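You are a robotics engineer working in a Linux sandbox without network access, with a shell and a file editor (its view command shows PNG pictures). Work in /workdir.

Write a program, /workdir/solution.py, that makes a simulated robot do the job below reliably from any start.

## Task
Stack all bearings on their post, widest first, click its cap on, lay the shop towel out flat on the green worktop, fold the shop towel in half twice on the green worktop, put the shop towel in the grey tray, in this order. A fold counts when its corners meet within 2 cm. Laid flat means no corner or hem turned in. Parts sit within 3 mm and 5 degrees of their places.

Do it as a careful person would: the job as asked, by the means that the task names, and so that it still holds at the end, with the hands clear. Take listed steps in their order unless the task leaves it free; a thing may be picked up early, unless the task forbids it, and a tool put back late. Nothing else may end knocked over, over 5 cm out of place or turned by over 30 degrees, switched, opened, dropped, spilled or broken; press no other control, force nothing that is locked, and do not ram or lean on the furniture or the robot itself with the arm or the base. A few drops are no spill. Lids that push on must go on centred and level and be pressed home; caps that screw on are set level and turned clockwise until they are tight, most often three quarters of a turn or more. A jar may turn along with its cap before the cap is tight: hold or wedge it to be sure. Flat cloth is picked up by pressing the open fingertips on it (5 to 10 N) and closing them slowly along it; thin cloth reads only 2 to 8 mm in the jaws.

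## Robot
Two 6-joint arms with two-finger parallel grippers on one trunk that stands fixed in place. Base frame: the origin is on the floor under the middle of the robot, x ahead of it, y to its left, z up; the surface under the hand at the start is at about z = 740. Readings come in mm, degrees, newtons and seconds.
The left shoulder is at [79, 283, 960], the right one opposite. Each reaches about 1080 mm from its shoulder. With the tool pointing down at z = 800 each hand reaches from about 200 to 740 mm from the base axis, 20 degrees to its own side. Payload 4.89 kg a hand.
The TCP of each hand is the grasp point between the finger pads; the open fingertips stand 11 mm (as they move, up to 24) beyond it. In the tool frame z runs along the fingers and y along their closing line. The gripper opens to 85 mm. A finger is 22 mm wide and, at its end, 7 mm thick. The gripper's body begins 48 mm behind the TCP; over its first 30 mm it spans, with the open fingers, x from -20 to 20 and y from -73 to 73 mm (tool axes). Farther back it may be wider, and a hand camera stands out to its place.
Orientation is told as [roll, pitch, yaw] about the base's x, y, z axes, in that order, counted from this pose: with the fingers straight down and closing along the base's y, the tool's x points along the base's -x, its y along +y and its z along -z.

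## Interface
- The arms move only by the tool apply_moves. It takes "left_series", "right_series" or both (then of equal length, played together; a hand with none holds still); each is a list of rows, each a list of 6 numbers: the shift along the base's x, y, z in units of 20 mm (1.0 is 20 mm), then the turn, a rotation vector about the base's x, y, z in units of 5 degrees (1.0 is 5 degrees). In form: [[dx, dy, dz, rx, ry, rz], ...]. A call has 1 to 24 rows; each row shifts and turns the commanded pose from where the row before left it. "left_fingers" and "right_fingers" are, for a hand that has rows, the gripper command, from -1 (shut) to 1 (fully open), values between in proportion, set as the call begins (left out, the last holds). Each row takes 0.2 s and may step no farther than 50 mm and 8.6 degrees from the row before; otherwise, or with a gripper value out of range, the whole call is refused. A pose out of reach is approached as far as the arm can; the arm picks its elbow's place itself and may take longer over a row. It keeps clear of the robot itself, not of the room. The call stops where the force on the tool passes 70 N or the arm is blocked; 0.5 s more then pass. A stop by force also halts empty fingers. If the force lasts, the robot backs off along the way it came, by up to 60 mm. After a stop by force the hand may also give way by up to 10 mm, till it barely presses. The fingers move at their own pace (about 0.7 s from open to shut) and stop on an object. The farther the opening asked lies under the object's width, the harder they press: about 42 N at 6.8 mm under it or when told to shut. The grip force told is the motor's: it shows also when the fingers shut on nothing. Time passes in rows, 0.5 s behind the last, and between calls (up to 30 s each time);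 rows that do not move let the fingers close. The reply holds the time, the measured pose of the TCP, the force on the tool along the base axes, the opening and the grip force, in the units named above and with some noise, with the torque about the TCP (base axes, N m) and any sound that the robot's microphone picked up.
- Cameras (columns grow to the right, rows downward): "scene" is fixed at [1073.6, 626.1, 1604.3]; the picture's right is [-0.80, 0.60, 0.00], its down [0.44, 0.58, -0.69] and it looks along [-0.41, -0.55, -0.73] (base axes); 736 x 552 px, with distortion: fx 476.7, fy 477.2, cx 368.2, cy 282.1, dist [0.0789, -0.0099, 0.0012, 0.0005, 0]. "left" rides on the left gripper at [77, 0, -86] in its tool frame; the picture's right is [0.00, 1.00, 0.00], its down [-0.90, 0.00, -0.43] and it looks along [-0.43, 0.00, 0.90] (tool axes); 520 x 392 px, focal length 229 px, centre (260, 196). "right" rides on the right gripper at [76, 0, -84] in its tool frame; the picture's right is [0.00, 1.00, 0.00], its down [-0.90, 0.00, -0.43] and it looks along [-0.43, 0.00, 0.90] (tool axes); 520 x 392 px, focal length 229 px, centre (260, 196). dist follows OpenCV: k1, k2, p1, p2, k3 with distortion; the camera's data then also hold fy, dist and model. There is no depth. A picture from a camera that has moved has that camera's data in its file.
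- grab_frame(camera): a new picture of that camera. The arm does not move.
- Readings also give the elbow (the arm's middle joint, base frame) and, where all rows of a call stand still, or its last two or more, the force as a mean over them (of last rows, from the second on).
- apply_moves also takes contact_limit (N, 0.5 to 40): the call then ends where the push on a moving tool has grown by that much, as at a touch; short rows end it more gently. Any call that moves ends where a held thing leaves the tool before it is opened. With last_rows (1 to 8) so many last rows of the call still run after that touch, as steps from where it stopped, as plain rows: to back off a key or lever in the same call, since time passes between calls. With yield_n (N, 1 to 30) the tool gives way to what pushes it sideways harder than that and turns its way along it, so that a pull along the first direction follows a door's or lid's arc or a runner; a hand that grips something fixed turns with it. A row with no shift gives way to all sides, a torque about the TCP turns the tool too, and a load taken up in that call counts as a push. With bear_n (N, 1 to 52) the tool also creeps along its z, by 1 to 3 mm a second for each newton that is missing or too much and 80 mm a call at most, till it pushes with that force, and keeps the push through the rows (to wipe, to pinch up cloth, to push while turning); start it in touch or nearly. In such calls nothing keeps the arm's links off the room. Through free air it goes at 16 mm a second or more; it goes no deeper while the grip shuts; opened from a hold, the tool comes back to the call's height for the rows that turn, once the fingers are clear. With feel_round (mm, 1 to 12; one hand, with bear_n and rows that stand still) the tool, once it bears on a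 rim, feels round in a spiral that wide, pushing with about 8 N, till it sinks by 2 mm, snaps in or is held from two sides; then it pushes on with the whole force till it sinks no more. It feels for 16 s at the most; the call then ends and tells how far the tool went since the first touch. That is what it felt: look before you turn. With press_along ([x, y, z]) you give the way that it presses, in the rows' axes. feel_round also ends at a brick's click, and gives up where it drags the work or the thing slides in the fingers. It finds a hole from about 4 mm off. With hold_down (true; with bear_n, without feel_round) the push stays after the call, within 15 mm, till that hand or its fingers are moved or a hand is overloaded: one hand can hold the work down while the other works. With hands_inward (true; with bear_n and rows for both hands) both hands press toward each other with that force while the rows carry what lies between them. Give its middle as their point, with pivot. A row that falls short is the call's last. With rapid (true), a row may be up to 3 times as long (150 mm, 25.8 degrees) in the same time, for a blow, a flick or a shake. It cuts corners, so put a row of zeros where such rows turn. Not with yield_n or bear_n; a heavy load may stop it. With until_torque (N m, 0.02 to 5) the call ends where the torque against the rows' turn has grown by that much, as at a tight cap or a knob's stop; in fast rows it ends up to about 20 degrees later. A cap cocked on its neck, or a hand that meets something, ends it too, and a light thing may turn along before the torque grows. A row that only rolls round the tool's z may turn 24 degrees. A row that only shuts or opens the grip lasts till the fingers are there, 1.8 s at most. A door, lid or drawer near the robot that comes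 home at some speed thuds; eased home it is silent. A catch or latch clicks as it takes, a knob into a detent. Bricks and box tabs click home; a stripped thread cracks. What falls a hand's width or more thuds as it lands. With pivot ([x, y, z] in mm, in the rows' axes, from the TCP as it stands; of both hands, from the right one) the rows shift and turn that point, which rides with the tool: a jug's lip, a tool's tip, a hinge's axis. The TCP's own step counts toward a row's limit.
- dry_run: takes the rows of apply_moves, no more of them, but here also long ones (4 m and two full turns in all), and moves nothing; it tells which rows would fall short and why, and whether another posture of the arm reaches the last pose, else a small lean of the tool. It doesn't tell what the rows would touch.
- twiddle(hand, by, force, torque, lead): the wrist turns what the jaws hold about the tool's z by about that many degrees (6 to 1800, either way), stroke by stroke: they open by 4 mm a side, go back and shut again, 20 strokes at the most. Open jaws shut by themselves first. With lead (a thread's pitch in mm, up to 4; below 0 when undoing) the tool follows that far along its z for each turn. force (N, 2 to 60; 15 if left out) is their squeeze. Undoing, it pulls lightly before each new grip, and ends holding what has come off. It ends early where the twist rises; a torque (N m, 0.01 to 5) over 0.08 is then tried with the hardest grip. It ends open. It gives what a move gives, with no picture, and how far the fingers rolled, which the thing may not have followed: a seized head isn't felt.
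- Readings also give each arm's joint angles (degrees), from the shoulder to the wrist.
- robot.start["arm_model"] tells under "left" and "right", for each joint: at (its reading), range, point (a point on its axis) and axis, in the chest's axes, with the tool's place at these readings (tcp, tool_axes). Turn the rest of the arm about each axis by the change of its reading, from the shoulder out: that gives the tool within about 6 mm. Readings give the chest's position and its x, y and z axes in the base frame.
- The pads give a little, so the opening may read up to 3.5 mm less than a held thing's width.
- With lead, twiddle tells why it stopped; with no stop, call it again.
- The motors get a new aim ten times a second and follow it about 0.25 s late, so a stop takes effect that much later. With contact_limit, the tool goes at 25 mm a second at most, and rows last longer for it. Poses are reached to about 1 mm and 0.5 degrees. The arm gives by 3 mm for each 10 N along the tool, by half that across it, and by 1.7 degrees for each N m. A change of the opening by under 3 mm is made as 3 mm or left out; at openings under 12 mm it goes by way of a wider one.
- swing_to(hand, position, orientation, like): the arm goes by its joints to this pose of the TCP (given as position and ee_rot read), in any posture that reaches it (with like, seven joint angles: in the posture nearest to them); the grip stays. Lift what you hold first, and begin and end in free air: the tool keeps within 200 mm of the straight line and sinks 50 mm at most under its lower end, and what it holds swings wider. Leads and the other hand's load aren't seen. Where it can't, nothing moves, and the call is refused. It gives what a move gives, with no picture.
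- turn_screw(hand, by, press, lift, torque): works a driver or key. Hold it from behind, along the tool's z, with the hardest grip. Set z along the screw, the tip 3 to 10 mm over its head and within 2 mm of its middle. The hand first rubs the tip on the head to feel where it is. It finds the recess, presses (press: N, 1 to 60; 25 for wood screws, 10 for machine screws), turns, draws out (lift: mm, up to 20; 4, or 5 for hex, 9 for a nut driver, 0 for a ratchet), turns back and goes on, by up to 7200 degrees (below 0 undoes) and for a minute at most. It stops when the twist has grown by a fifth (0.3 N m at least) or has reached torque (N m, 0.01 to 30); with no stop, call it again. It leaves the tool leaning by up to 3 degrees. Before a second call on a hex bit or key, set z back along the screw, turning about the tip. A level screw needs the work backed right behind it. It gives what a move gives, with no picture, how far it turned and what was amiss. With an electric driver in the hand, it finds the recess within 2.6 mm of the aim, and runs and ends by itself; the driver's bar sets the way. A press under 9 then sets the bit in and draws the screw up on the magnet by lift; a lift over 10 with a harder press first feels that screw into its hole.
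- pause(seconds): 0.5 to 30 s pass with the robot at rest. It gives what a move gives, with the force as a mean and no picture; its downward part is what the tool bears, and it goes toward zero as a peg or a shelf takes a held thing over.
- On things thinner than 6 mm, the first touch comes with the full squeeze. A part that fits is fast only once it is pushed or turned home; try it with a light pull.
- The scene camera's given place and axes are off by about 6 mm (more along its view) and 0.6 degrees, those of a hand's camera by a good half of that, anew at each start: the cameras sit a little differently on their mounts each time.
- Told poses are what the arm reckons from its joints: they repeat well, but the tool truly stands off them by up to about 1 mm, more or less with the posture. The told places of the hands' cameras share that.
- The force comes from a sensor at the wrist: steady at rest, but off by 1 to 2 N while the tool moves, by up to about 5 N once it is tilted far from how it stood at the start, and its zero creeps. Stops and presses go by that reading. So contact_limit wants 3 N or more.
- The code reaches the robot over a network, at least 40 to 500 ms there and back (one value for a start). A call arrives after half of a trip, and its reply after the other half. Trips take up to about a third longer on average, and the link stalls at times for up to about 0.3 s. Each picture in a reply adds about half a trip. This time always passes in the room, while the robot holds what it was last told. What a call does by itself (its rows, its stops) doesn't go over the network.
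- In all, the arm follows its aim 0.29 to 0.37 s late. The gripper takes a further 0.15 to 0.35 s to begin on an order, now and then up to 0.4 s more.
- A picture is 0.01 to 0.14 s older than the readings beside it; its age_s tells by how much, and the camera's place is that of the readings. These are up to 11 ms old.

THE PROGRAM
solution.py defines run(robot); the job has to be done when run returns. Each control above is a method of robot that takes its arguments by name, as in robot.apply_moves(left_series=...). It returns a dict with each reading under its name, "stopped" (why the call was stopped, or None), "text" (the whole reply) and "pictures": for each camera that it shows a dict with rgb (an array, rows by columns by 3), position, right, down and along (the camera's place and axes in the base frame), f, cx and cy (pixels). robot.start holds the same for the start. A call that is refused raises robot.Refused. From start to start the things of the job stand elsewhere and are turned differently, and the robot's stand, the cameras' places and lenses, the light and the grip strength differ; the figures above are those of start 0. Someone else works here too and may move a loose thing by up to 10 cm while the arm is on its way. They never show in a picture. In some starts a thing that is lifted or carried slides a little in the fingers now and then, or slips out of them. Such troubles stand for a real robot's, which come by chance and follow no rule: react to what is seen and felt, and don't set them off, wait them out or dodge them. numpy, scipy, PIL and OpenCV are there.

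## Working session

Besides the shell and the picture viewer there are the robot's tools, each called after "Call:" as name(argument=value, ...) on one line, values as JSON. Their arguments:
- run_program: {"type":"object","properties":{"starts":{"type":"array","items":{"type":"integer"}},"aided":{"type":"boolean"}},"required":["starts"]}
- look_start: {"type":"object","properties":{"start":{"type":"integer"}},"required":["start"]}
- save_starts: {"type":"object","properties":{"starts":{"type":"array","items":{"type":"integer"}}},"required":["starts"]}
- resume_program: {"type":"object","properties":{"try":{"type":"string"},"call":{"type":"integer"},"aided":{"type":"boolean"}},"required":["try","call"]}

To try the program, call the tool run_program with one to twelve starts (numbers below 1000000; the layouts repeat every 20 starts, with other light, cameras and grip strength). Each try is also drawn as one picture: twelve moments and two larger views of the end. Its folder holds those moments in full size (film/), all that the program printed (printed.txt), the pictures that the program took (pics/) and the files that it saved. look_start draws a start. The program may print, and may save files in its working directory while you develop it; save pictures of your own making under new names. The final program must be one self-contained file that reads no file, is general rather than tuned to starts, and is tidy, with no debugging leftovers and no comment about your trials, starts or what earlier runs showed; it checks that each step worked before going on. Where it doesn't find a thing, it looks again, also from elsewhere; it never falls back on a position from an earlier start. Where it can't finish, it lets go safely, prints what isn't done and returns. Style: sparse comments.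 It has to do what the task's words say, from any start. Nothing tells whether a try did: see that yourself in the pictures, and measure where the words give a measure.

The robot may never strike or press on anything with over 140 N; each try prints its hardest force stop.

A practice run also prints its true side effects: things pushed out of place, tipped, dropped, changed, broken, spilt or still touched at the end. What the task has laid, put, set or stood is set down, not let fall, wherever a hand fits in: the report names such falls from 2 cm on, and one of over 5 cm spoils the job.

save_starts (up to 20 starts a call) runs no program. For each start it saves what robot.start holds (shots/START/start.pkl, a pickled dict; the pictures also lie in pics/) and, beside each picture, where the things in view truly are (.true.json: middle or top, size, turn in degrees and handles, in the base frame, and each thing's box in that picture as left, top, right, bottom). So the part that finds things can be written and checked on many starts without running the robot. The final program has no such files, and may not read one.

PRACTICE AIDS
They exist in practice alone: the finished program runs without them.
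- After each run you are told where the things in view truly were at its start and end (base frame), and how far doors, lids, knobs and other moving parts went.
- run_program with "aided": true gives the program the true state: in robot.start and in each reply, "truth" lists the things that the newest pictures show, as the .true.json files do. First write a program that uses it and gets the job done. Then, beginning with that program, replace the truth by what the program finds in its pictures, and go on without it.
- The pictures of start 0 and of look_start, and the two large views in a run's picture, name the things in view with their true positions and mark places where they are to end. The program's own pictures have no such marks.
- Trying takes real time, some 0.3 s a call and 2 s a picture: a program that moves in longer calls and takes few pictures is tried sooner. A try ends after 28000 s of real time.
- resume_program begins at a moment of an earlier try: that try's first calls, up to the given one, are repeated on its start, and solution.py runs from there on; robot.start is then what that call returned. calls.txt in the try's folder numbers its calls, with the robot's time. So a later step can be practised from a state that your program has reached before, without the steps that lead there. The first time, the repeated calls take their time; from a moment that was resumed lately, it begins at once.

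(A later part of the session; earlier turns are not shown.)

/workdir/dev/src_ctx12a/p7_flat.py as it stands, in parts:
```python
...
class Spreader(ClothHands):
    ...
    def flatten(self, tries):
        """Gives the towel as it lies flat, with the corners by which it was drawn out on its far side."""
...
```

```bash
cd /workdir && cat src/p2_view.py
```

```text
# Edges of a finger pad in the tool frame: their ends, and the side that looks brighter.
PAD_EDGES = (((11.2, 43.95, -23), (11.2, 43.95, 8), (0, 1, 0)),
             ((11.2, 49.17, -23), (11.2, 49.17, -3), (0, -1, 0)),
             ((11.2, 45.2, -26.45), (11.2, 48.0, -26.45), (0, 0, 1)),
             ((-7, 42.5, 10.72), (7, 42.5, 10.72), (0, 0, 1)),
             ((-10.48, 42.5, -20), (-10.48, 42.5, 6), (-1, 0, 0)))
# Half of the gripper's outline in its camera's picture, from the middle column: shut and open.
GRIPPER = np.array([[(0, 350), (0, 350), (0, 208), (-32, 208), (-82, 270), (-262, 378), (-262, 400)],
                    [(0, 350), (-68, 350), (-66, 215), (-108, 215), (-160, 276), (-262, 294), (-262, 400)]])
WORKTOP_GREEN = (0.79, 1.0, 0.8)


def slope(image, pixels, normals):
    """How much an image rises over one pixel along the normals."""
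    ends = [pixels + way * normals for way in (0.5, -0.5)]
    high, low = (ndimage.map_coordinates(image, [p[..., 1], p[..., 0]], order=3, mode="nearest", prefilter=False)
                 for p in ends)
    return high - low


class View:
    """A picture from a hand camera, with the geometry to go between pixels and the base frame."""

    def __init__(self, picture, tool, opening):
        self.picture, self.tool, self.opening = picture, tool, opening
        self.rgb = np.asarray(picture["rgb"])
        self.cache = None
        self.free = np.pad(np.full(np.subtract(self.rgb.shape[:2], 2), 255, np.uint8), 1)
        half = (GRIPPER[0] + min(1.0, opening / 84) * (GRIPPER[1] - GRIPPER[0])).astype(int)
        cv2.fillPoly(self.free, [np.vstack([half, half[::-1] * (-1, 1)]) + (260, 0)], 0)
        self.focal = np.array([picture["f"], picture.get("fy", picture["f"])], float)
        self.centre = np.array([picture["cx"], picture["cy"]], float) - 0.5
        self.origin = np.array(picture["position"], float)
        self.frame = np.array([picture["right"], picture["down"], picture["along"]], float)

    def remounted(self, mount):
        """The same picture for a camera shifted (mm) and turned (degrees) in its own axes."""
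        view = View(self.picture, self.tool, self.opening)
        view.origin = view.origin + mount[:3] @ view.frame
        view.frame = Rotation.from_rotvec(mount[3:], degrees=True).as_matrix().T @ view.frame
        return view

    def mount_error(self):
        """How the camera sits on its mount, from the edges of the fully open finger pads in the picture."""
        points, along, brighter = [], [], []
        for mirror in (np.array([1, 1, 1]), np.array([1, -1, 1])):
            for a, b, normal in PAD_EDGES:
                for point in np.linspace(a, b, 7):
                    points.append(self.tool[:3] + axes(self.tool) @ (point * mirror))
                    along.append(axes(self.tool) @ (unit(np.subtract(b, a)) * mirror))
                    brighter.append(axes(self.tool) @ (normal * mirror))
        points = np.array(points)
        pixels = self.project(points)
        normals = np.array([unit(perp(t)) for t in self.project(points + along) - pixels])
        normals *= np.sign(((self.project(points + brighter) - pixels) * normals).sum(1))[:, None]
        grey = cv2.GaussianBlur(self.rgb.astype(np.float32).mean(-1), (0, 0), 0.7)
        shifts = np.array(list(itertools.product(range(-20, 21), repeat=2)))
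        for finger in np.split(np.arange(len(points)), 2):
            fits = np.clip(slope(grey, pixels[finger] + shifts[:, None], normals[finger]), -8, 8).sum(1)
            pixels[finger] += shifts[fits.argmax()]
        mount = np.zeros(6)
        for reach in (2.5, 1.5, 1.5):
            steps = np.arange(-reach, reach + 0.01, 0.05)
            profile = slope(grey, pixels[:, None] + steps[:, None] * normals[:, None], normals[:, None])
            peak = profile.argmax(1)
            clear = (peak > 0) & (peak < len(steps) - 1) & (profile.max(1) > 2.5)
            seen = pixels + steps[peak][:, None] * normals

            def misfit(m):
                off = ((self.remounted(m).project(points) - seen) * normals).sum(1)
                return np.r_[off[clear] / 0.4, m / (2.5, 2.5, 4.5, 0.22, 0.22, 0.22)]

            mount = least_squares(misfit, mount, loss="soft_l1").x
            pixels = self.remounted(mount).project(points)
        return mount * (clear.mean() > 0.75)

    def balance(self):
        """Gains of red, green and blue that give the worktop its usual colour."""
        green = greens(self.rgb) & (self.free > 0)
        if green.mean() < 0.03:
            return np.ones(3)
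        gain = np.array(WORKTOP_GREEN) / np.median(self.rgb[green], 0)
        return gain / gain.mean()

    def project(self, points):
        local = (np.asarray(points, float) - self.origin) @ self.frame.T
        return self.centre + self.focal * local[..., :2] / np.maximum(local[..., 2:], 1e-3)

    def on_plane(self, pixels, z):
        flat = (np.asarray(pixels, float) - self.centre) / self.focal
        rays = np.concatenate([flat, np.ones_like(flat[..., :1])], -1) @ self.frame
        return self.origin + rays * ((z - self.origin[2]) / np.minimum(rays[..., 2:], -1e-3))

    def hide(self, point, radius):
        """Leaves a held thing out of the picture."""
        size = radius * self.focal[0] / norm(point - self.origin)
        cv2.circle(self.free, [int(v) for v in self.project(point)], int(size), 0, -1)
        self.cache = None

    def tones(self):
        """Smoothed logarithms of the colours; not a number where the gripper is in the way."""
        if self.cache is None:
            self.cache = np.log(cv2.GaussianBlur(self.rgb.astype(np.float32), (0, 0), 0.6) + 30)
            self.cache[self.free == 0] = np.nan
        return self.cache

    def sample(self, points, image=None, mode=cv2.INTER_LINEAR):
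        pixels = np.clip(self.project(points), -9, 2000).astype(np.float32)
        return cv2.remap(self.rgb if image is None else image, pixels[..., 0], pixels[..., 1], mode, None, cv2.BORDER_REPLICATE)


class Plan:
    """A top view of a level plane, put together from views; rows run along x, columns along y."""

    def __init__(self, views, low, high, z, scale=1.0):
        self.low, self.scale = np.array(low, float), scale
        grid = np.meshgrid(*(np.arange(a, b, scale) for a, b in zip(low, high)), indexing="ij")
        points = np.stack([*grid, np.full(grid[0].shape, float(z))], -1).astype(np.float32)
        total = np.zeros(points.shape, np.float32)
        weight = np.zeros(points.shape[:2], np.float32)
        for view in views:
            fade = np.clip(cv2.distanceTransform(view.free, cv2.DIST_L2, 3) / 12, 0, 1)
            near = (300 / np.linalg.norm(points - view.origin, axis=-1)) ** 24
            share = (view.sample(points, fade) ** 3 * near).astype(np.float32)
            total += share[..., None] * view.sample(points, mode=cv2.INTER_CUBIC)
            weight += share
        self.seen = weight > 1e-20
        self.rgb = total / np.maximum(weight, 1e-20)[..., None]

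    def place(self, cells):
        return self.low + np.asarray(cells, float) * self.scale

    def cell(self, xy):
        return (np.asarray(xy, float) - self.low) / self.scale

    def values(self, image, xy):
        cells = self.cell(xy)
        return ndimage.map_coordinates(image, [cells[..., 0], cells[..., 1]], order=1, output=float)

    def outline(self, mask):
        contours = cv2.findContours(mask.astype(np.uint8), cv2.RETR_EXTERNAL, cv2.CHAIN_APPROX_NONE)[0]
        return self.place(max(contours, key=cv2.contourArea)[:, 0, ::-1])


def chroma(rgb, blur=1.0):
    """Red against green, green against blue (both as shares of the brightness), and the brightness."""
    f = cv2.GaussianBlur(np.asarray(rgb, np.float32), (0, 0), blur)
    light = f.sum(-1) + 15
    return (f[..., 0] - f[..., 1]) / light, (f[..., 1] - f[..., 2]) / light, light / 3


def greens(rgb):
    red, yellow, _ = chroma(rgb)
    return (yellow - red > 0.07) & (red < -0.015) & (yellow > 0.01)


def morph(mask, operation, size):
    disc = cv2.getStructuringElement(cv2.MORPH_ELLIPSE, (int(size) | 1, int(size) | 1))
    return cv2.morphologyEx(mask.astype(np.uint8), operation, disc) > 0


def largest(mask):
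    labels, count = ndimage.label(mask)
    if count == 0:
        return mask
    return labels == 1 + np.argmax(np.bincount(labels.ravel())[1:])


def rectangle(points):
    """The smallest rectangle round the points: middle, unit axes (the first nearest to x), sides."""
    centre, sides, angle = cv2.minAreaRect(np.asarray(points, np.float32))
    first = direction(wrap(angle, 90))
    if abs(first @ direction(angle)) < 0.7:
        sides = sides[::-1]
    return Item(centre=np.array(centre), axes=np.array([first, perp(first)]), sides=np.array(sides))


def edge_strength(view, points, normals, reach=0.0):
    """The colour step across runs of four points of each guessed outline; not a number where hidden."""
    half = max(reach, 0.8 * norm(points[0].mean(0) - view.origin) / view.focal[0])
    step = view.sample(points + half * normals, view.tones()) - view.sample(points - half * normals, view.tones())
    return np.sqrt(np.linalg.norm(step.reshape(len(points), -1, 4, 3).mean(2), axis=-1))


def support(strengths):
    """The mean strength along each guess, lower where little of it is seen."""
    strengths = np.hstack(strengths)
    return np.nansum(strengths, 1) / np.maximum(np.isfinite(strengths).sum(1), 24)


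def climb(score, start, spread, rounds=12, count=150):
    """A random search that closes in on the best guess; gives it and its score."""
    chance = np.random.default_rng(0)
    middle, cloud = np.array(start, float), np.diag(np.square(spread)) + 1e-9
    best = middle
    for _ in range(rounds):
        guesses = np.vstack([best, middle, chance.multivariate_normal(middle, cloud, count, check_valid="ignore")])
        values = score(guesses)
        good = guesses[np.argsort(-values)[:count // 12]]
        cloud = 0.25 * cloud + 0.75 * (good - middle).T @ (good - middle) / len(good)
        middle, best = good.mean(0), good[0]
    return best, float(values.max())
```

```bash
cd /workdir && ls dev runs | head -200; cat dev/t_land.py dev/t_tab.py dev/load.py dev/mont.py; ls runs/035_start60 | head -80
```

```text
dev:
base0.py
build.sh
bx.sh
crop.py
dbg.py
exp2.py
exp3.py
exp_common.py
fake.py
layouts.py
lg.sh
load.py
m10.py
m11.py
m12.py
m13.py
m14.py
m15.py
m20.py
m21.py
m30.py
m40.py
m41.py
m42.py
m43.py
m44.py
m50.py
m51.py
m52.py
m53.py
m54.py
m60.py
m8.py
m9.py
main_exp4.py
mkstate.py
mont.py
mounts.pkl
old2_p6.py
old3_p6.py
old4_p5.py
old4_p6.py
old4_p7.py
old4_p8.py
old_p3.py
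old_p5.py
old_p6.py
pics_at.py
rx.sh
smoke.py
smoke2.py
src_ctx10a
src_ctx11a
src_ctx12a
src_ctx7
src_ctx8
src_ctx9a
state_032_40.py
t_after.py
t_bench.py
t_blunt.py
t_cal.py
t_cap.py
t_cap2.py
t_cap3.py
t_cap4.py
t_cap5.py
t_cap6.py
t_close.py
t_cloth.py
t_corner.py
t_corners.py
t_cq.py
t_draw.py
t_drawpic.py
t_ends.py
t_f2b.py
t_f2pic.py
t_fing.py
t_fold2.py
t_fold3.py
t_fold4.py
t_fold5.py
t_frame.py
t_gap.py
t_kind.py
t_land.py
t_mask.py
t_moved.py
t_open.py
t_part.py
t_pk.py
t_ring.py
t_seal.py
t_seen.py
t_seq.py
t_show.py
t_sm.py
t_smooth.py
t_spot.py
t_stripe.py
t_tab.py
t_tgt.py
t_tray.py
t_tray2.py
t_tray3.py
t_via.py
t_wb.py
t_zoom.py

runs:
002_start10
003_start1
003_start14
003_start4
004_start1
004_start4
005_start0
005_start12
005_start13
005_start16
005_start18
005_start2
005_start5
005_start9
006_start16
007_start0
007_start13
007_start16
007_start2
007_start5
007_start9
008_start9
009_start0
010_start3
011_start0
011_start12
011_start16
011_start18
011_start3
011_start9
012_start9
013_start0
013_start12
013_start16
013_start18
013_start3
013_start9
014_start16
015_start16
016_start0
016_start9
017_start10
017_start18
017_start5
018_start16
019_start16
020_start16
021_start0
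021_start12
021_start15
021_start16
021_start18
021_start3
021_start7
021_start8
022_start9
023_start9
024_start0
025_start9
026_start16
027_start16
028_start23
028_start25
028_start27
028_start28
028_start29
028_start30
028_start31
028_start32
028_start35
028_start37
028_start38
028_start39
029_start0
029_start1
029_start10
029_start12
029_start15
029_start16
029_start19
029_start3
029_start4
029_start5
029_start8
029_start9
030_start0
030_start1
030_start12
import sys, pickle, cv2, numpy as np, glob
exec(open('dev/load.py').read())
ims, labs = [], []
k = int(sys.argv[1])
for s in sys.argv[2:]:
    d = f'runs/035_start{s}'
    for tag in ('landed', 'backed'):
        o, T = pickle.load(open(f'{d}/{tag}_{k:02d}.pkl', 'rb'))
        for h, (p, tool, op) in zip(HANDS, o['views']):
            v = View(p, tool, op).remounted(o['mount'][h])
            t = o['targets'][h]
            c = t.tip + 85 * t.hems[0] + 60 * t.hems[1]
            P = Plan([v], c - (130, 105), c + (130, 105), o['z'] + 2, 0.6)
            im = np.clip(P.rgb, 0, 255).astype('uint8').copy()
            C = lambda p: tuple(int(round(x)) for x in P.cell(p[:2])[::-1])
            for i, q in enumerate(T['shop towel']['own_corners']): cv2.circle(im, C(q), 4, (0, 255, 255) if i % 2 else (255, 0, 255), 1)
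            for a in (0, 50, 100, 150): cv2.line(im, C(t.tip + a * t.hems[0] - 25 * t.hems[1]), C(t.tip + a * t.hems[0] - 5 * t.hems[1]), (255, 255, 0), 1)
            for a in (0, 50, 100): cv2.line(im, C(t.tip + a * t.hems[1] - 25 * t.hems[0]), C(t.tip + a * t.hems[1] - 5 * t.hems[0]), (255, 255, 0), 1)
            ims.append(im[::-1, ::-1, ::-1]); labs.append(f'{s} {tag} {h}')
mont(ims, 4, 'pics/m.png', 1, labs)
import sys, re, glob, ast, numpy as np
np.set_printoptions(precision=0, suppress=True, linewidth=200)
for d in sorted(sum((glob.glob(f'runs/{r}_start*') for r in sys.argv[1:]), [])):
    L = open(d + '/log.txt').read().split('\n')
    ev = []
    for l in L:
        m = re.match(r'\s+TRUE (\w+) (\[\[.*\]\])', l)
        if m: ev.append((m.group(1), np.array(ast.literal_eval(m.group(2)), float)))
    for i, (t, C) in enumerate(ev):
        if t == 'landed':
            j = max(k for k in range(i) if ev[k][0] == 'pinched')
            pre, pin = ev[j - 1][1], ev[j][1]
            post = [c for t2, c in ev[i + 1:] if t2 == 'survey'][:2]
            if not post: continue
            mv = np.flatnonzero(np.linalg.norm(C - pre, axis=1) > 100)
            D = np.linalg.norm(pre[:, None] - pre, axis=-1) + np.eye(4) * 999
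            n = 2 if D.min() < 120 else 1
            print(d[5:], 'fold', n, *[f'| c{k} pre {pre[k,2]-741:3.0f} pin {pin[k,2]-741:3.0f} post {post[0][k,2]-741:3.0f}' for k in mv], '| others', [int(post[0][k,2]-741) for k in range(4) if k not in mv],
                  'xy', np.sort([np.linalg.norm((post[0][a] - post[0][b])[:2]) for a in range(4) for b in range(a)])[:2 if n == 1 else 6])
import glob,sys,os,re
sys.path.insert(0,'/workdir/dev')
from mont import mont
exec(open('/workdir/dev/dbg.py').read())
def dbg(*a): print(*[round(float(x), 2) if isinstance(x, (float, _np.floating)) else x for x in a])
exec(''.join(open(f).read() for f in sorted(glob.glob('/workdir/src/p*.py'))))
def gains(run):
    d,T=pickle.load(open(run+'/overview_00.pkl','rb'))
    return {h:View(*d['views'][k]).balance() for k,h in enumerate(HANDS)}
def bal(v,g):
    return ({**v[0],'rgb':np.clip(v[0]['rgb']*g+0.5,0,255).astype('uint8')},v[1],v[2])
import sys,cv2,numpy as np,os
def mont(ims,cols,out,scale=1,labels=None):
    ims=[cv2.resize(i,None,fx=scale,fy=scale,interpolation=cv2.INTER_CUBIC if scale>1 else cv2.INTER_AREA) for i in ims]
    h=max(i.shape[0] for i in ims); w=max(i.shape[1] for i in ims)
    rows=(len(ims)+cols-1)//cols
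    M=np.zeros((rows*h,cols*w,3),np.uint8)
    for k,i in enumerate(ims):
        if i.ndim==2: i=cv2.cvtColor(i,cv2.COLOR_GRAY2BGR)
        i=i.copy()
        if labels: cv2.putText(i,labels[k],(4,16),0,0.5,(0,255,255),1,cv2.LINE_AA)
        M[k//cols*h:k//cols*h+i.shape[0],k%cols*w:k%cols*w+i.shape[1]]=i
    cv2.imwrite(out,M)
if __name__=='__main__':
    cols=int(sys.argv[1]); sc=float(sys.argv[2]); fs=sys.argv[3:]
    mont([cv2.imread(f) for f in fs],cols,'/workdir/pics/m.png',sc,[os.path.basename(f)[:-4] for f in fs])
backed_00.pkl
backed_01.pkl
calls.txt
cloth_00.jpg
cloth_01.jpg
cloth_02.jpg
cloth_03.jpg
cloth_04.jpg
cloth_05.jpg
cloth_06.jpg
cloth_07.jpg
corners_00.pkl
corners_01.pkl
corners_02.pkl
corners_03.pkl
film
film.png
landed_00.pkl
landed_01.pkl
log.txt
overview_00.pkl
pics
pinched_00.pkl
pinched_01.pkl
printed.txt
solution.py
survey_00.pkl
survey_01.pkl
survey_02.pkl
survey_03.pkl
survey_04.pkl
survey_05.pkl
survey_06.pkl
survey_07.pkl
```

```bash
cd /workdir && ls -d runs/035*; for s in runs/035*; do echo $s; grep -E "^(GAPS|FLAT|HALF|QUARTER|STOWED|UNFIN|fold|END)" $s/log.txt | cut -c1-120; done; python dev/t_tab.py 035
```

```text
runs/035_start60
runs/035_start61
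runs/035_start62
runs/035_start63
runs/035_start64
runs/035_start65
runs/035_start66
runs/035_start68
runs/035_start69
runs/035_start70
runs/035_start73
runs/035_start74
runs/035_start60
FLAT 166.3 1798227368.69
fold 1 far [(-43, 20), (47, 20)]
GAPS fold1 [ 27.  28. 363. 377. 380. 393.] 0.51
HALF True
GAPS slid [ 27.  29. 364. 379. 380. 394.] 0.51
fold 2 far [(135, 20), (44, 20)]
GAPS fold2 [14. 15. 28. 68. 73. 75.] 0.26
QUARTER False
STOWED None
END 278.5 1798227788.43
runs/035_start61
UNFINISHED Traceback (most recent call last):
END 365.8 1798228022.61
runs/035_start62
FLAT 171.7 1798227282.35
fold 1 far [(-44, 20), (46, 20)]
GAPS fold1 [ 11. 100. 388. 388. 395. 397.] 0.5
HALF True
GAPS slid [ 13.  98. 390. 391. 396. 398.] 0.5
fold 2 far [(-47, 20), (44, 20)]
GAPS fold2 [ 12.  19.  29. 105. 119. 131.] 0.25
QUARTER True
GAPS lined [ 13.  19.  30. 106. 120. 132.] 0.26
GAPS pinched [ 13.  21.  31. 102. 118. 130.] 0.24
GAPS leg [ 13.  32.  40.  98. 119. 132.] 0.23
GAPS leg [ 14.  33.  43.  96. 117. 131.] 0.24
GAPS leg [ 15.  36.  44.  96. 116. 129.] 0.21
GAPS leg [ 17.  38.  52.  97. 117. 135.] 0.24
GAPS tray [ 17.  38.  52.  96. 117. 134.] 0.27
STOWED True
END 402.9 1798228072.09
runs/035_start63
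UNFINISHED Traceback (most recent call last):
END 260.2 1798227874.39
runs/035_start64
UNFINISHED Traceback (most recent call last):
END 401.6 1798227997.11
runs/035_start65
FLAT 231.2 1798227466.15
fold 1 far [(-43, 20), (48, 20)]
GAPS fold1 [  7.  18. 381. 388. 388. 395.] 0.5
HALF True
GAPS slid [  7.  16. 383. 388. 390. 394.] 0.51
fold 2 far [(-44, 20), (46, 20)]
GAPS fold2 [ 7. 11. 18. 23. 28. 37.] 0.27
QUARTER True
GAPS lined [ 7. 11. 18. 30. 34. 44.] 0.26
GAPS pinched [ 7. 10. 17. 31. 36. 45.] 0.25
GAPS leg [ 7. 10. 12. 39. 44. 46.] 0.23
GAPS leg [ 6. 10. 12. 35. 40. 41.] 0.22
GAPS leg [ 5. 14. 15. 41. 42. 45.] 0.22
GAPS leg [ 5. 14. 15. 40. 41. 44.] 0.24
GAPS tray [ 5. 14. 15. 40. 41. 44.] 0.27
STOWED False
END 421.5 1798228173.31
runs/035_start66
FLAT 142.1 1798227287.18
fold 1 far [(-46, 20), (44, 20)]
GAPS fold1 [ 12.  17. 384. 385. 395. 396.] 0.49
HALF True
GAPS slid [ 11.  15. 388. 388. 399. 399.] 0.5
fold 2 far [(-44, 20), (45, 20)]
GAPS fold2 [ 12.  15.  21. 166. 172. 173.] 0.26
QUARTER True
GAPS lined [ 11.  15.  22. 156. 161. 165.] 0.26
GAPS pinched [ 10.  14.  21. 158. 163. 168.] 0.24
GAPS leg [ 11.  12.  19. 156. 162. 163.] 0.21
GAPS leg [  9.  12.  17. 158. 164. 165.] 0.22
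GAPS leg [  9.  18.  20. 153. 161. 162.] 0.22
GAPS leg [ 10.  18.  21. 161. 171. 172.] 0.24
GAPS tray [ 10.  18.  21. 161. 171. 172.] 0.25
STOWED False
END 350.8 1798228033.83
runs/035_start68
FLAT 157.7 1798227299.06
fold 1 far [(132, 20), (43, 20)]
GAPS fold1 [  5.  13. 381. 384. 392. 395.] 0.5
HALF True
GAPS slid [  7.  11. 382. 386. 392. 396.] 0.49
fold 2 far [(-45, 20), (45, 20)]
GAPS fold2 [ 4. 18. 19. 28. 29. 32.] 0.26
QUARTER True
GAPS lined [ 5. 17. 19. 28. 31. 33.] 0.26
GAPS pinched [ 5. 16. 17. 28. 31. 33.] 0.24
GAPS leg [ 5. 16. 17. 28. 31. 33.] 0.23
GAPS leg [ 5. 16. 17. 28. 31. 33.] 0.22
GAPS leg [ 5. 13. 13. 26. 28. 32.] 0.23
GAPS leg [ 5. 13. 13. 26. 28. 32.] 0.24
GAPS tray [ 5. 13. 13. 26. 28. 32.] 0.25
STOWED False
END 408.3 1798228165.8
runs/035_start69
UNFINISHED Traceback (most recent call last):
END 282.4 1798227871.76
runs/035_start70
FLAT 266.4 1798227762.57
fold 1 far [(135, 20), (46, 20)]
GAPS fold1 [  7.  17. 374. 379. 388. 393.] 0.51
HALF True
GAPS slid [  5.  19. 373. 377. 388. 392.] 0.51
fold 2 far [(-46, 20), (45, 20)]
GAPS fold2 [12. 19. 22. 24. 28. 30.] 0.26
QUARTER True
GAPS lined [14. 18. 21. 23. 30. 32.] 0.26
GAPS pinched [14. 17. 19. 21. 29. 31.] 0.24
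GAPS leg [14. 17. 19. 20. 29. 31.] 0.23
GAPS leg [15. 17. 19. 20. 29. 31.] 0.22
GAPS leg [ 7. 13. 14. 21. 26. 31.] 0.23
GAPS leg [ 7. 13. 14. 21. 26. 30.] 0.24
GAPS tray [ 7. 13. 14. 21. 26. 30.] 0.25
STOWED True
END 474.7 1798228569.11
runs/035_start73
FLAT 165.8 1798227406.86
fold 1 far [(-44, 20), (46, 20)]
GAPS fold1 [ 22.  24. 366. 374. 383. 390.] 0.49
HALF True
GAPS slid [ 22.  23. 371. 377. 388. 393.] 0.5
fold 2 far [(-45, 20), (46, 20)]
GAPS fold2 [10. 20. 23. 25. 31. 36.] 0.26
QUARTER True
GAPS lined [ 9. 22. 22. 37. 38. 44.] 0.26
GAPS pinched [ 6. 23. 23. 40. 40. 44.] 0.24
GAPS leg [ 5. 23. 23. 39. 40. 43.] 0.23
GAPS leg [ 4. 23. 24. 40. 41. 44.] 0.23
GAPS leg [ 5. 24. 24. 37. 42. 45.] 0.23
GAPS leg [ 5. 23. 23. 37. 42. 45.] 0.25
GAPS tray [ 5. 23. 23. 37. 42. 45.] 0.25
STOWED True
END 341.9 1798228132.4
runs/035_start74
FLAT 145.5 1798227217.54
fold 1 far [(-42, 20), (51, 20)]
fold 1 far [(-43, 20), (51, 20)]
GAPS fold1 [ 25.  33. 353. 371. 378. 395.] 0.5
HALF True
GAPS slid [ 16.  34. 363. 373. 387. 397.] 0.5
fold 2 far [(-45, 20), (46, 20)]
GAPS fold2 [ 7. 12. 14. 17. 25. 28.] 0.26
QUARTER True
GAPS lined [ 6. 13. 14. 16. 21. 27.] 0.26
GAPS pinched [ 6. 13. 15. 16. 22. 27.] 0.25
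GAPS leg [ 7. 13. 15. 16. 23. 28.] 0.23
GAPS leg [ 7. 13. 15. 16. 23. 28.] 0.22
GAPS leg [ 5. 13. 14. 17. 17. 18.] 0.23
GAPS leg [ 7. 16. 17. 22. 23. 28.] 0.25
GAPS tray [ 8. 17. 17. 21. 24. 29.] 0.26
STOWED False
END 409.7 1798228226.54
035_start60 fold 1 | c0 pre   0 pin   9 post   5 | c3 pre   0 pin   1 post  22 | others [0, 0] xy [15. 28.]
035_start60 fold 2 | c2 pre   0 pin   0 post   7 | c3 pre  22 pin  30 post   1 | others [3, 0] xy [14. 15. 28. 68. 73. 74.]
035_start62 fold 1 | c0 pre   4 pin  10 post   2 | c3 pre  13 pin  27 post   5 | others [0, 6] xy [ 11. 100.]
035_start62 fold 2 | c0 pre   2 pin   2 post  12 | c1 pre   0 pin  10 post  14 | others [1, 2] xy [ 12.  14.  25. 105. 119. 130.]
035_start65 fold 1 | c0 pre   0 pin   8 post  16 | c1 pre  10 pin  18 post   2 | others [0, 0] xy [7. 8.]
035_start65 fold 2 | c0 pre  15 pin  32 post   0 | c3 pre   0 pin  10 post  19 | others [1, 0] xy [ 7. 11. 15. 18. 21. 32.]
035_start66 fold 1 | c0 pre   1 pin  26 post   0 | c3 pre  13 pin  27 post   1 | others [0, 0] xy [12. 17.]
035_start66 fold 2 | c0 pre   0 pin  10 post  14 | c1 pre   0 pin   0 post  16 | others [0, 2] xy [  5.  12.  17. 165. 171. 173.]
035_start68 fold 1 | c0 pre   9 pin  20 post   2 | c3 pre  13 pin  24 post   2 | others [0, 0] xy [ 4. 13.]
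035_start68 fold 2 | c0 pre   2 pin  35 post  17 | c1 pre   0 pin  11 post  22 | others [0, 1] xy [ 4.  6. 11. 19. 23. 29.]
035_start70 fold 1 | c2 pre   9 pin  21 post   7 | c3 pre   0 pin   9 post  15 | others [6, 3] xy [ 6. 15.]
035_start70 fold 2 | c1 pre   3 pin  10 post  20 | c2 pre   6 pin  32 post  26 | others [2, 13] xy [ 3. 10. 15. 17. 24. 27.]
035_start73 fold 1 | c0 pre   0 pin  10 post   9 | c1 pre   2 pin  14 post  13 | others [0, 0] xy [18. 22.]
035_start73 fold 2 | c0 pre  11 pin  28 post   5 | c3 pre   0 pin   7 post  16 | others [12, 0] xy [ 9. 19. 19. 25. 27. 34.]
035_start74 fold 1 | c0 pre   0 pin   9 post  17 | c3 pre   0 pin  12 post  13 | others [0, 3] xy [18. 32.]
035_start74 fold 2 | c2 pre   3 pin  12 post  12 | c3 pre  13 pin  21 post   5 | others [5, 0] xy [ 5. 10. 14. 16. 24. 25.]
```

```bash
cd /workdir && python dev/t_land.py 0 60 65 66 68
```

```text
(no output)
```

View /workdir/pics/m.png

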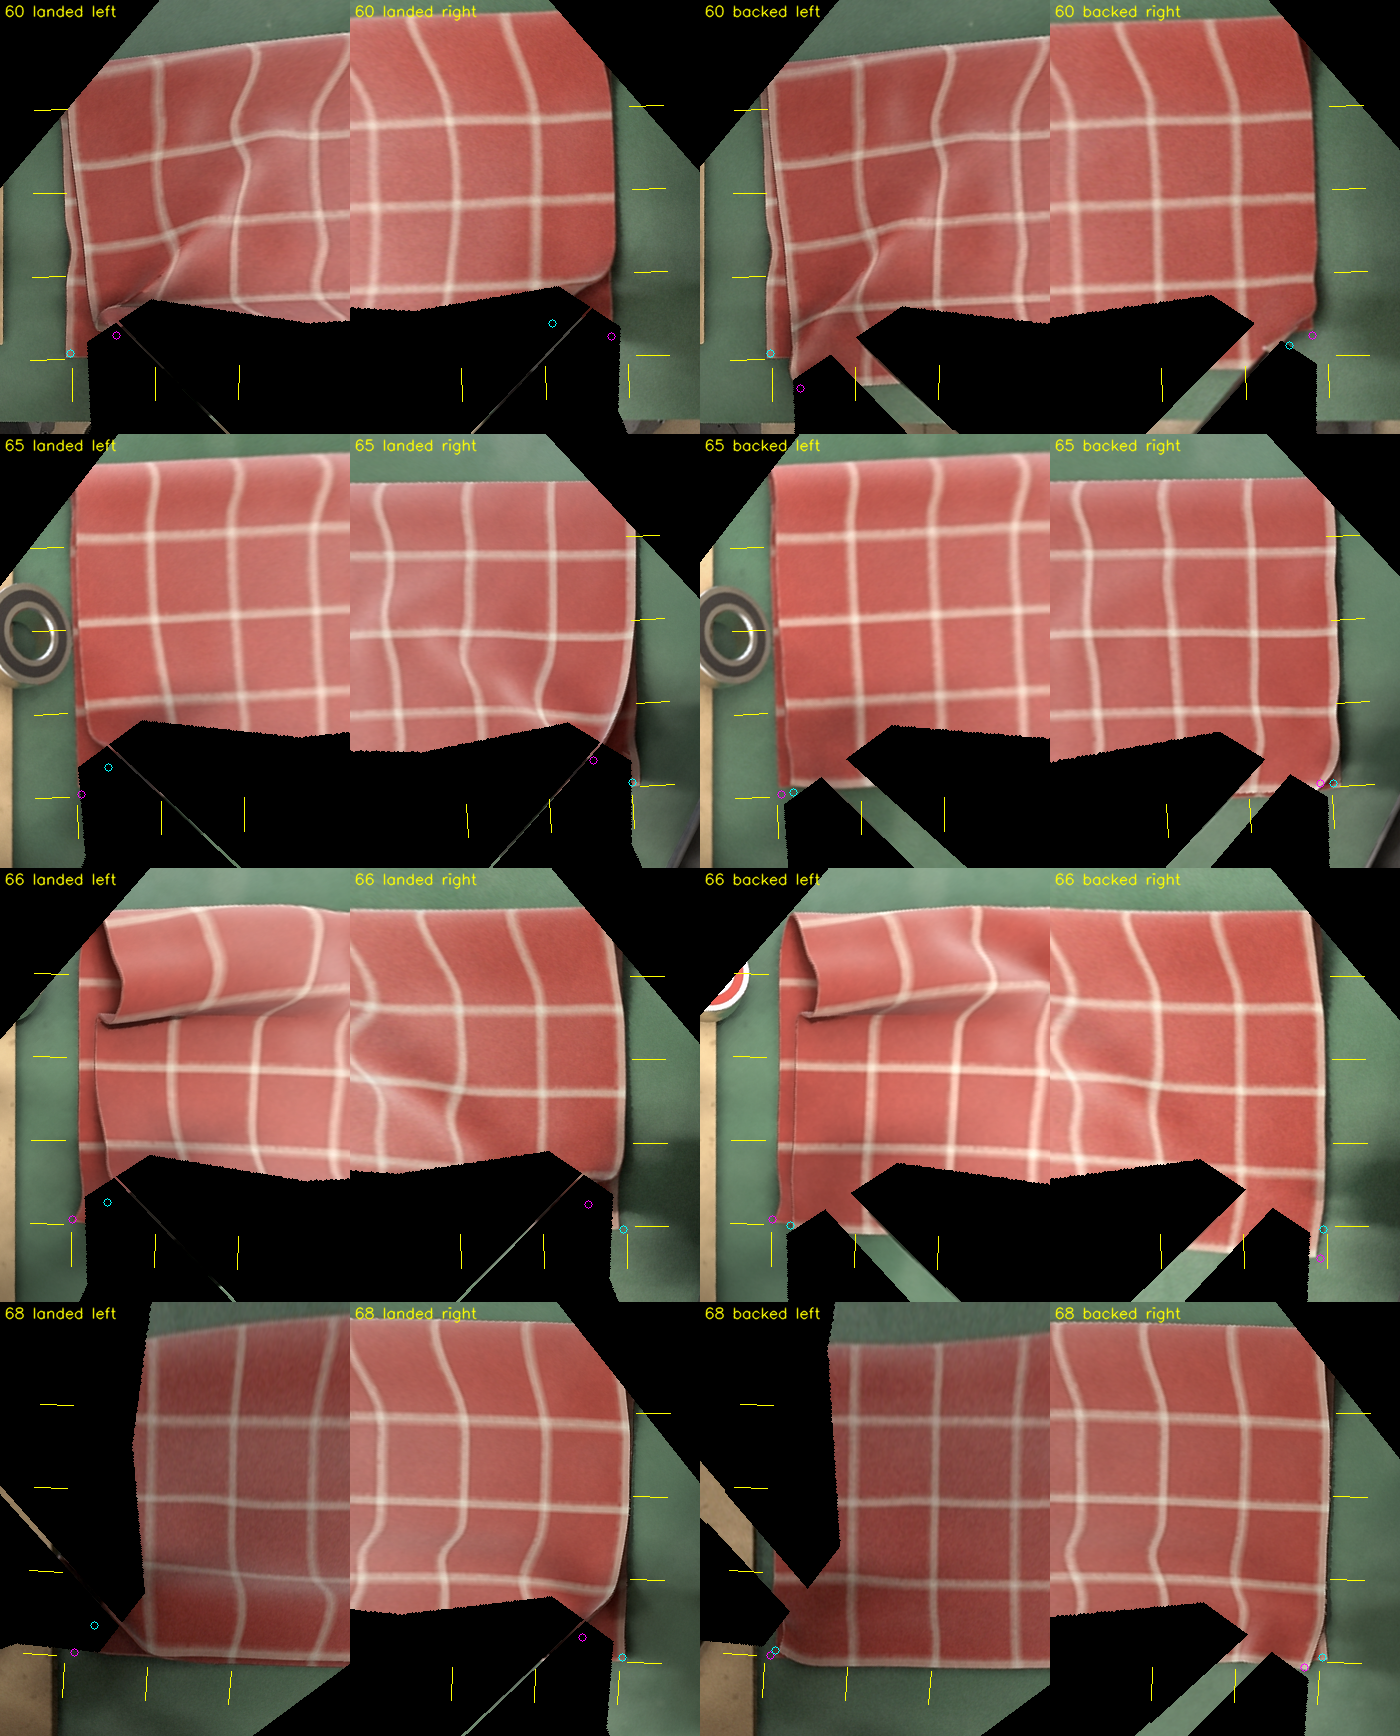

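```bash
cd /workdir
cat dev/t_show.py dev/t_sm.py | head -70; sed -n 1,110p src/p3_parts.py
```

```text
import sys, pickle, cv2, numpy as np
exec(open('dev/load.py').read())
rows = []
for f in sys.argv[2:]:
    o, T = pickle.load(open(f, 'rb'))
    row = []
    for h, (p, tool, op) in zip(HANDS, o['views']):
        v = View(p, tool, op).remounted(o['mount'][h])
        im = v.rgb.copy()
        for i, c in enumerate(T['shop towel']['own_corners']):
            q = v.project(np.array(c, float))
            if (abs(q) < 2000).all(): cv2.circle(im, tuple(int(x) for x in q), 4, (0, 255, 255) if i % 2 else (255, 0, 255), 1)
        row.append(im)
    rows.append(np.hstack(row))
n = int(sys.argv[1])
while len(rows) % n: rows.append(rows[0] * 0)
im = np.vstack([np.hstack(rows[i:i + n]) for i in range(0, len(rows), n)])
cv2.imwrite('pics/m.png', im[..., ::-1])
import sys, re, glob, ast, numpy as np
np.set_printoptions(precision=0, suppress=True, linewidth=200)
for d in sorted(sum((glob.glob(f'runs/{r}_start*') for r in sys.argv[1:]), [])):
    L = open(d + '/log.txt').read().split('\n')
    last, todo = None, []
    for l in L:
        m = re.match(r'\s+TRUE survey (\[\[.*\]\])', l)
        if m:
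            C = np.array(ast.literal_eval(m.group(1)), float)
            for tip, blunt, rest in todo:
                k = np.linalg.norm(last[:, :2] - tip, axis=1).argmin()
                u = last[:, :2].mean(0) - tip; u /= np.linalg.norm(u); v = np.array([-u[1], u[0]])
                oth = [j for j in range(4) if j != k]
                f = lambda X: np.r_[(X[k, :2] - tip) @ u, (X[k, :2] - tip) @ v, X[k, 2] - 741]
                print(d[5:], 'E' if k % 2 == 0 else 's', 'blunt %2.0f' % blunt, 'before', f(last), 'after', f(C), 'opp moved', np.linalg.norm(C[(k+2)%4] - last[(k+2)%4]).round(), rest)
            last, todo = C, []
        m = re.match(r'smooth \[(.*?)\] ([\d.]+) (.*)', l)
        if m: todo.append((np.array(m.group(1).split(), float), float(m.group(2)), m.group(3)))
        if l.startswith('FLAT'): break
# Each seal's look is given in logarithms: red over green, green over blue, brightness.
BEARINGS = [Item(name=name + "-sealed bearing", width=width, bore=bore, height=height, seal=seal)
            for name, width, bore, height, seal in (
                ("white", 55, 30, 13, (0.01, 0.02, 5.6)), ("black", 52, 25, 15, (0.04, 0.05, 4.6)),
                ("blue", 47, 20, 14, (-0.18, -0.3, 5.0)), ("red", 40, 17, 12, (0.58, 0.08, 4.95)),
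                ("green", 35, 15, 11, (-0.22, 0.2, 4.8)), ("orange", 32, 12, 10, (0.33, 0.36, 5.25)),
                ("brown", 26, 10, 8, (0.15, 0.1, 4.95)))]
CAP = Item(name="cap", width=24, height=18)
POST = Item(width=80, foot=14, tip=96, outline=((40, 0), (28, 42), (20, 65), (16, 102)))
BOARD = Item(sides=np.array([320.0, 210.0]), height=9)
TRAY = Item(sides=np.array([271.0, 271.0]), height=34, floor=4)
DECK = TOP + BOARD.height
RIM = TOP + TRAY.height


def spokes(normals, count=32):
    """Unit vectors all round each normal."""
    u = np.cross(np.where(abs(normals[:, 1:2]) < 0.9, (0, 1, 0), (1, 0, 0)), normals)
    u /= np.linalg.norm(u, axis=1, keepdims=True)
    angles = np.linspace(0, 2 * np.pi, count, endpoint=False)[:, None]
    return u[:, None] * np.cos(angles) + np.cross(normals, u)[:, None] * np.sin(angles)


def leaning(slopes):
    normals = np.c_[slopes, np.ones(len(slopes))]
    return normals / np.linalg.norm(normals, axis=1, keepdims=True)


def face_support(views, part, guesses):
    """How well a bearing's four circles and its seal show, for guesses of the middle and slope of its face."""
    radii = (part.bore + (part.width - part.bore) * np.array([0, 0.28, 0.715, 1])) / 2 + (0.7, 0, 0, -0.5)
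    round_about = spokes(leaning(guesses[:, 3:]))
    out = np.tile(round_about, (1, 4, 1))
    points = guesses[:, None, :3] + np.repeat(radii, 32)[:, None] * out
    seal = guesses[:, None, :3] + radii[1:3].mean() * round_about
    tones = np.hstack([view.sample(seal, view.tones()) for view in views])
    looks = np.dstack([-np.diff(tones), tones.mean(-1)])
    likeness = np.clip(0.5 - np.linalg.norm((looks - part.seal) * (1, 1, 0.3), axis=-1), 0, 0.42)
    return support([edge_strength(view, points, out) for view in views]) + 0.8 * support([likeness])


def fit_face(views, part, top, spread, normal=UP, rounds=12):
    """The middle and the normal of a bearing's upper face near a guess, and how clearly it shows."""
    shift, rise, tilt = spread
    start, spread = np.r_[top, normal[:2] / normal[2]], np.array([shift, shift, rise, tilt, tilt])
    best, score = climb(lambda guesses: face_support(views, part, guesses)
                        - 0.002 * np.square((guesses - start) / spread).sum(1), start, spread, rounds)
    normal = leaning(best[None, 3:])[0]
    return Item(part=part, top=best[:3], foot=best[:3] - part.height * normal, normal=normal, score=score)


def round_spots(views, low, high, count):
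    """Places that circular edges run round, the clearest first."""
    offsets = np.arange(-27, 28)[:, None] + 1j * np.arange(-27, 28)
    kernel = np.exp(-2j * np.angle(offsets)) * ((abs(offsets) > 3) & (abs(offsets) < 27)) / (abs(offsets) + 3)
    heat = 0
    for view in views:
        plan = Plan([view], low, high, DECK + 11)
        tones = np.log(cv2.GaussianBlur(plan.rgb, (0, 0), 0.7) + 30)
        edges = ((np.gradient(tones, axis=0) + 1j * np.gradient(tones, axis=1)) ** 2).sum(-1)
        edges *= morph(plan.seen, cv2.MORPH_ERODE, 7) / np.sqrt(abs(edges) + 0.002)
        heat = np.maximum(heat, ndimage.gaussian_filter(fftconvolve(edges, kernel, "same").real, 1.0))
    peaks = np.argwhere((heat == ndimage.maximum_filter(heat, 31)) & (heat > 2.0))
    return plan.place(sorted(peaks, key=lambda cell: -heat[tuple(cell)])[:count])


COMPASS = np.array([direction(angle) for angle in range(0, 360, 15)])


def cap_patch(view, near, within):
    """The cap's yellow patch in a view: where it lies, and how far it extends each way in pixels; or None."""
    tones = np.log(cv2.GaussianBlur(view.rgb.astype(np.float32), (0, 0), 0.6) + 15)
    yellow, red = tones[..., 1] - tones[..., 2], tones[..., 0] - tones[..., 1]
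    labels, count = ndimage.label(morph((yellow > 0.4) & (red > -0.05) & (red < 0.13 + 0.3 * yellow), cv2.MORPH_OPEN, 3))
    for label in 1 + np.argsort(-np.bincount(labels.ravel(), minlength=count + 1)[1:])[:8]:
        patch = labels == label
        place = view.on_plane(np.argwhere(patch).mean(0)[::-1], near[2])
        area = patch.sum() * (norm(place - view.origin) / view.focal[0]) ** 2
        about = morph(patch, cv2.MORPH_DILATE, 7)
        if norm(place - near) < within and 230 < area < 1100 and view.free[patch].all():
            blue = np.exp(-yellow)
            level = (np.median(blue[patch]) + np.median(blue[morph(about, cv2.MORPH_DILATE, 5) & ~about])) / 2
            fine = cv2.resize((level - blue) * about - 0.1 * ~about, None, fx=3, fy=3)
            pixels = (np.argwhere(largest(fine > 0))[:, ::-1] - 1) / 3
            return Item(place=place, extents=(pixels @ COMPASS.T).max(0) + 0.1)
    return None


def fit_cap(views, near, within, axes_to_try=(UP,), upright=False):
    """The cap's middle and axis from its outlines, or None; if it is known to be upright, so is its height."""
    seen = [(view, patch) for view in views if (patch := cap_patch(view, near, within))]
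    if not seen:
        return None
    rims = np.array([(12, 7.8), (10.8, 9), (12, -7.8), (10.8, -9)])

    def misfit(guess):
        axis = unit(guess[3:])
        points = (guess[:3] + rims[:, :1, None] * spokes(axis[None]) + rims[:, 1:, None] * axis).reshape(-1, 3)
        off = [(view.project(points) @ COMPASS.T).max(0) - patch.extents for view, patch in seen]
        known = np.r_[guess[2] - near[2], 10 * axis[:2]] * ((20, 20, 20) if upright else (0.25, 0, 0))
        return np.r_[np.concatenate(off) / 0.4, norm(guess[3:]) - 1, known]

    fits = [least_squares(misfit, np.r_[seen[0][1].place, unit(axis + (0.05, 0.03, 0.02))], loss="soft_l1", max_nfev=40)
            for axis in axes_to_try]
    best = min(fits, key=lambda fit: fit.cost)
    return cap_at(best.x[:3], unit(best.x[3:]) * np.copysign(1, best.x[5]), best.cost / len(best.fun))


def cap_at(centre, normal, misfit=0.0):
    half = CAP.height / 2 * normal
```

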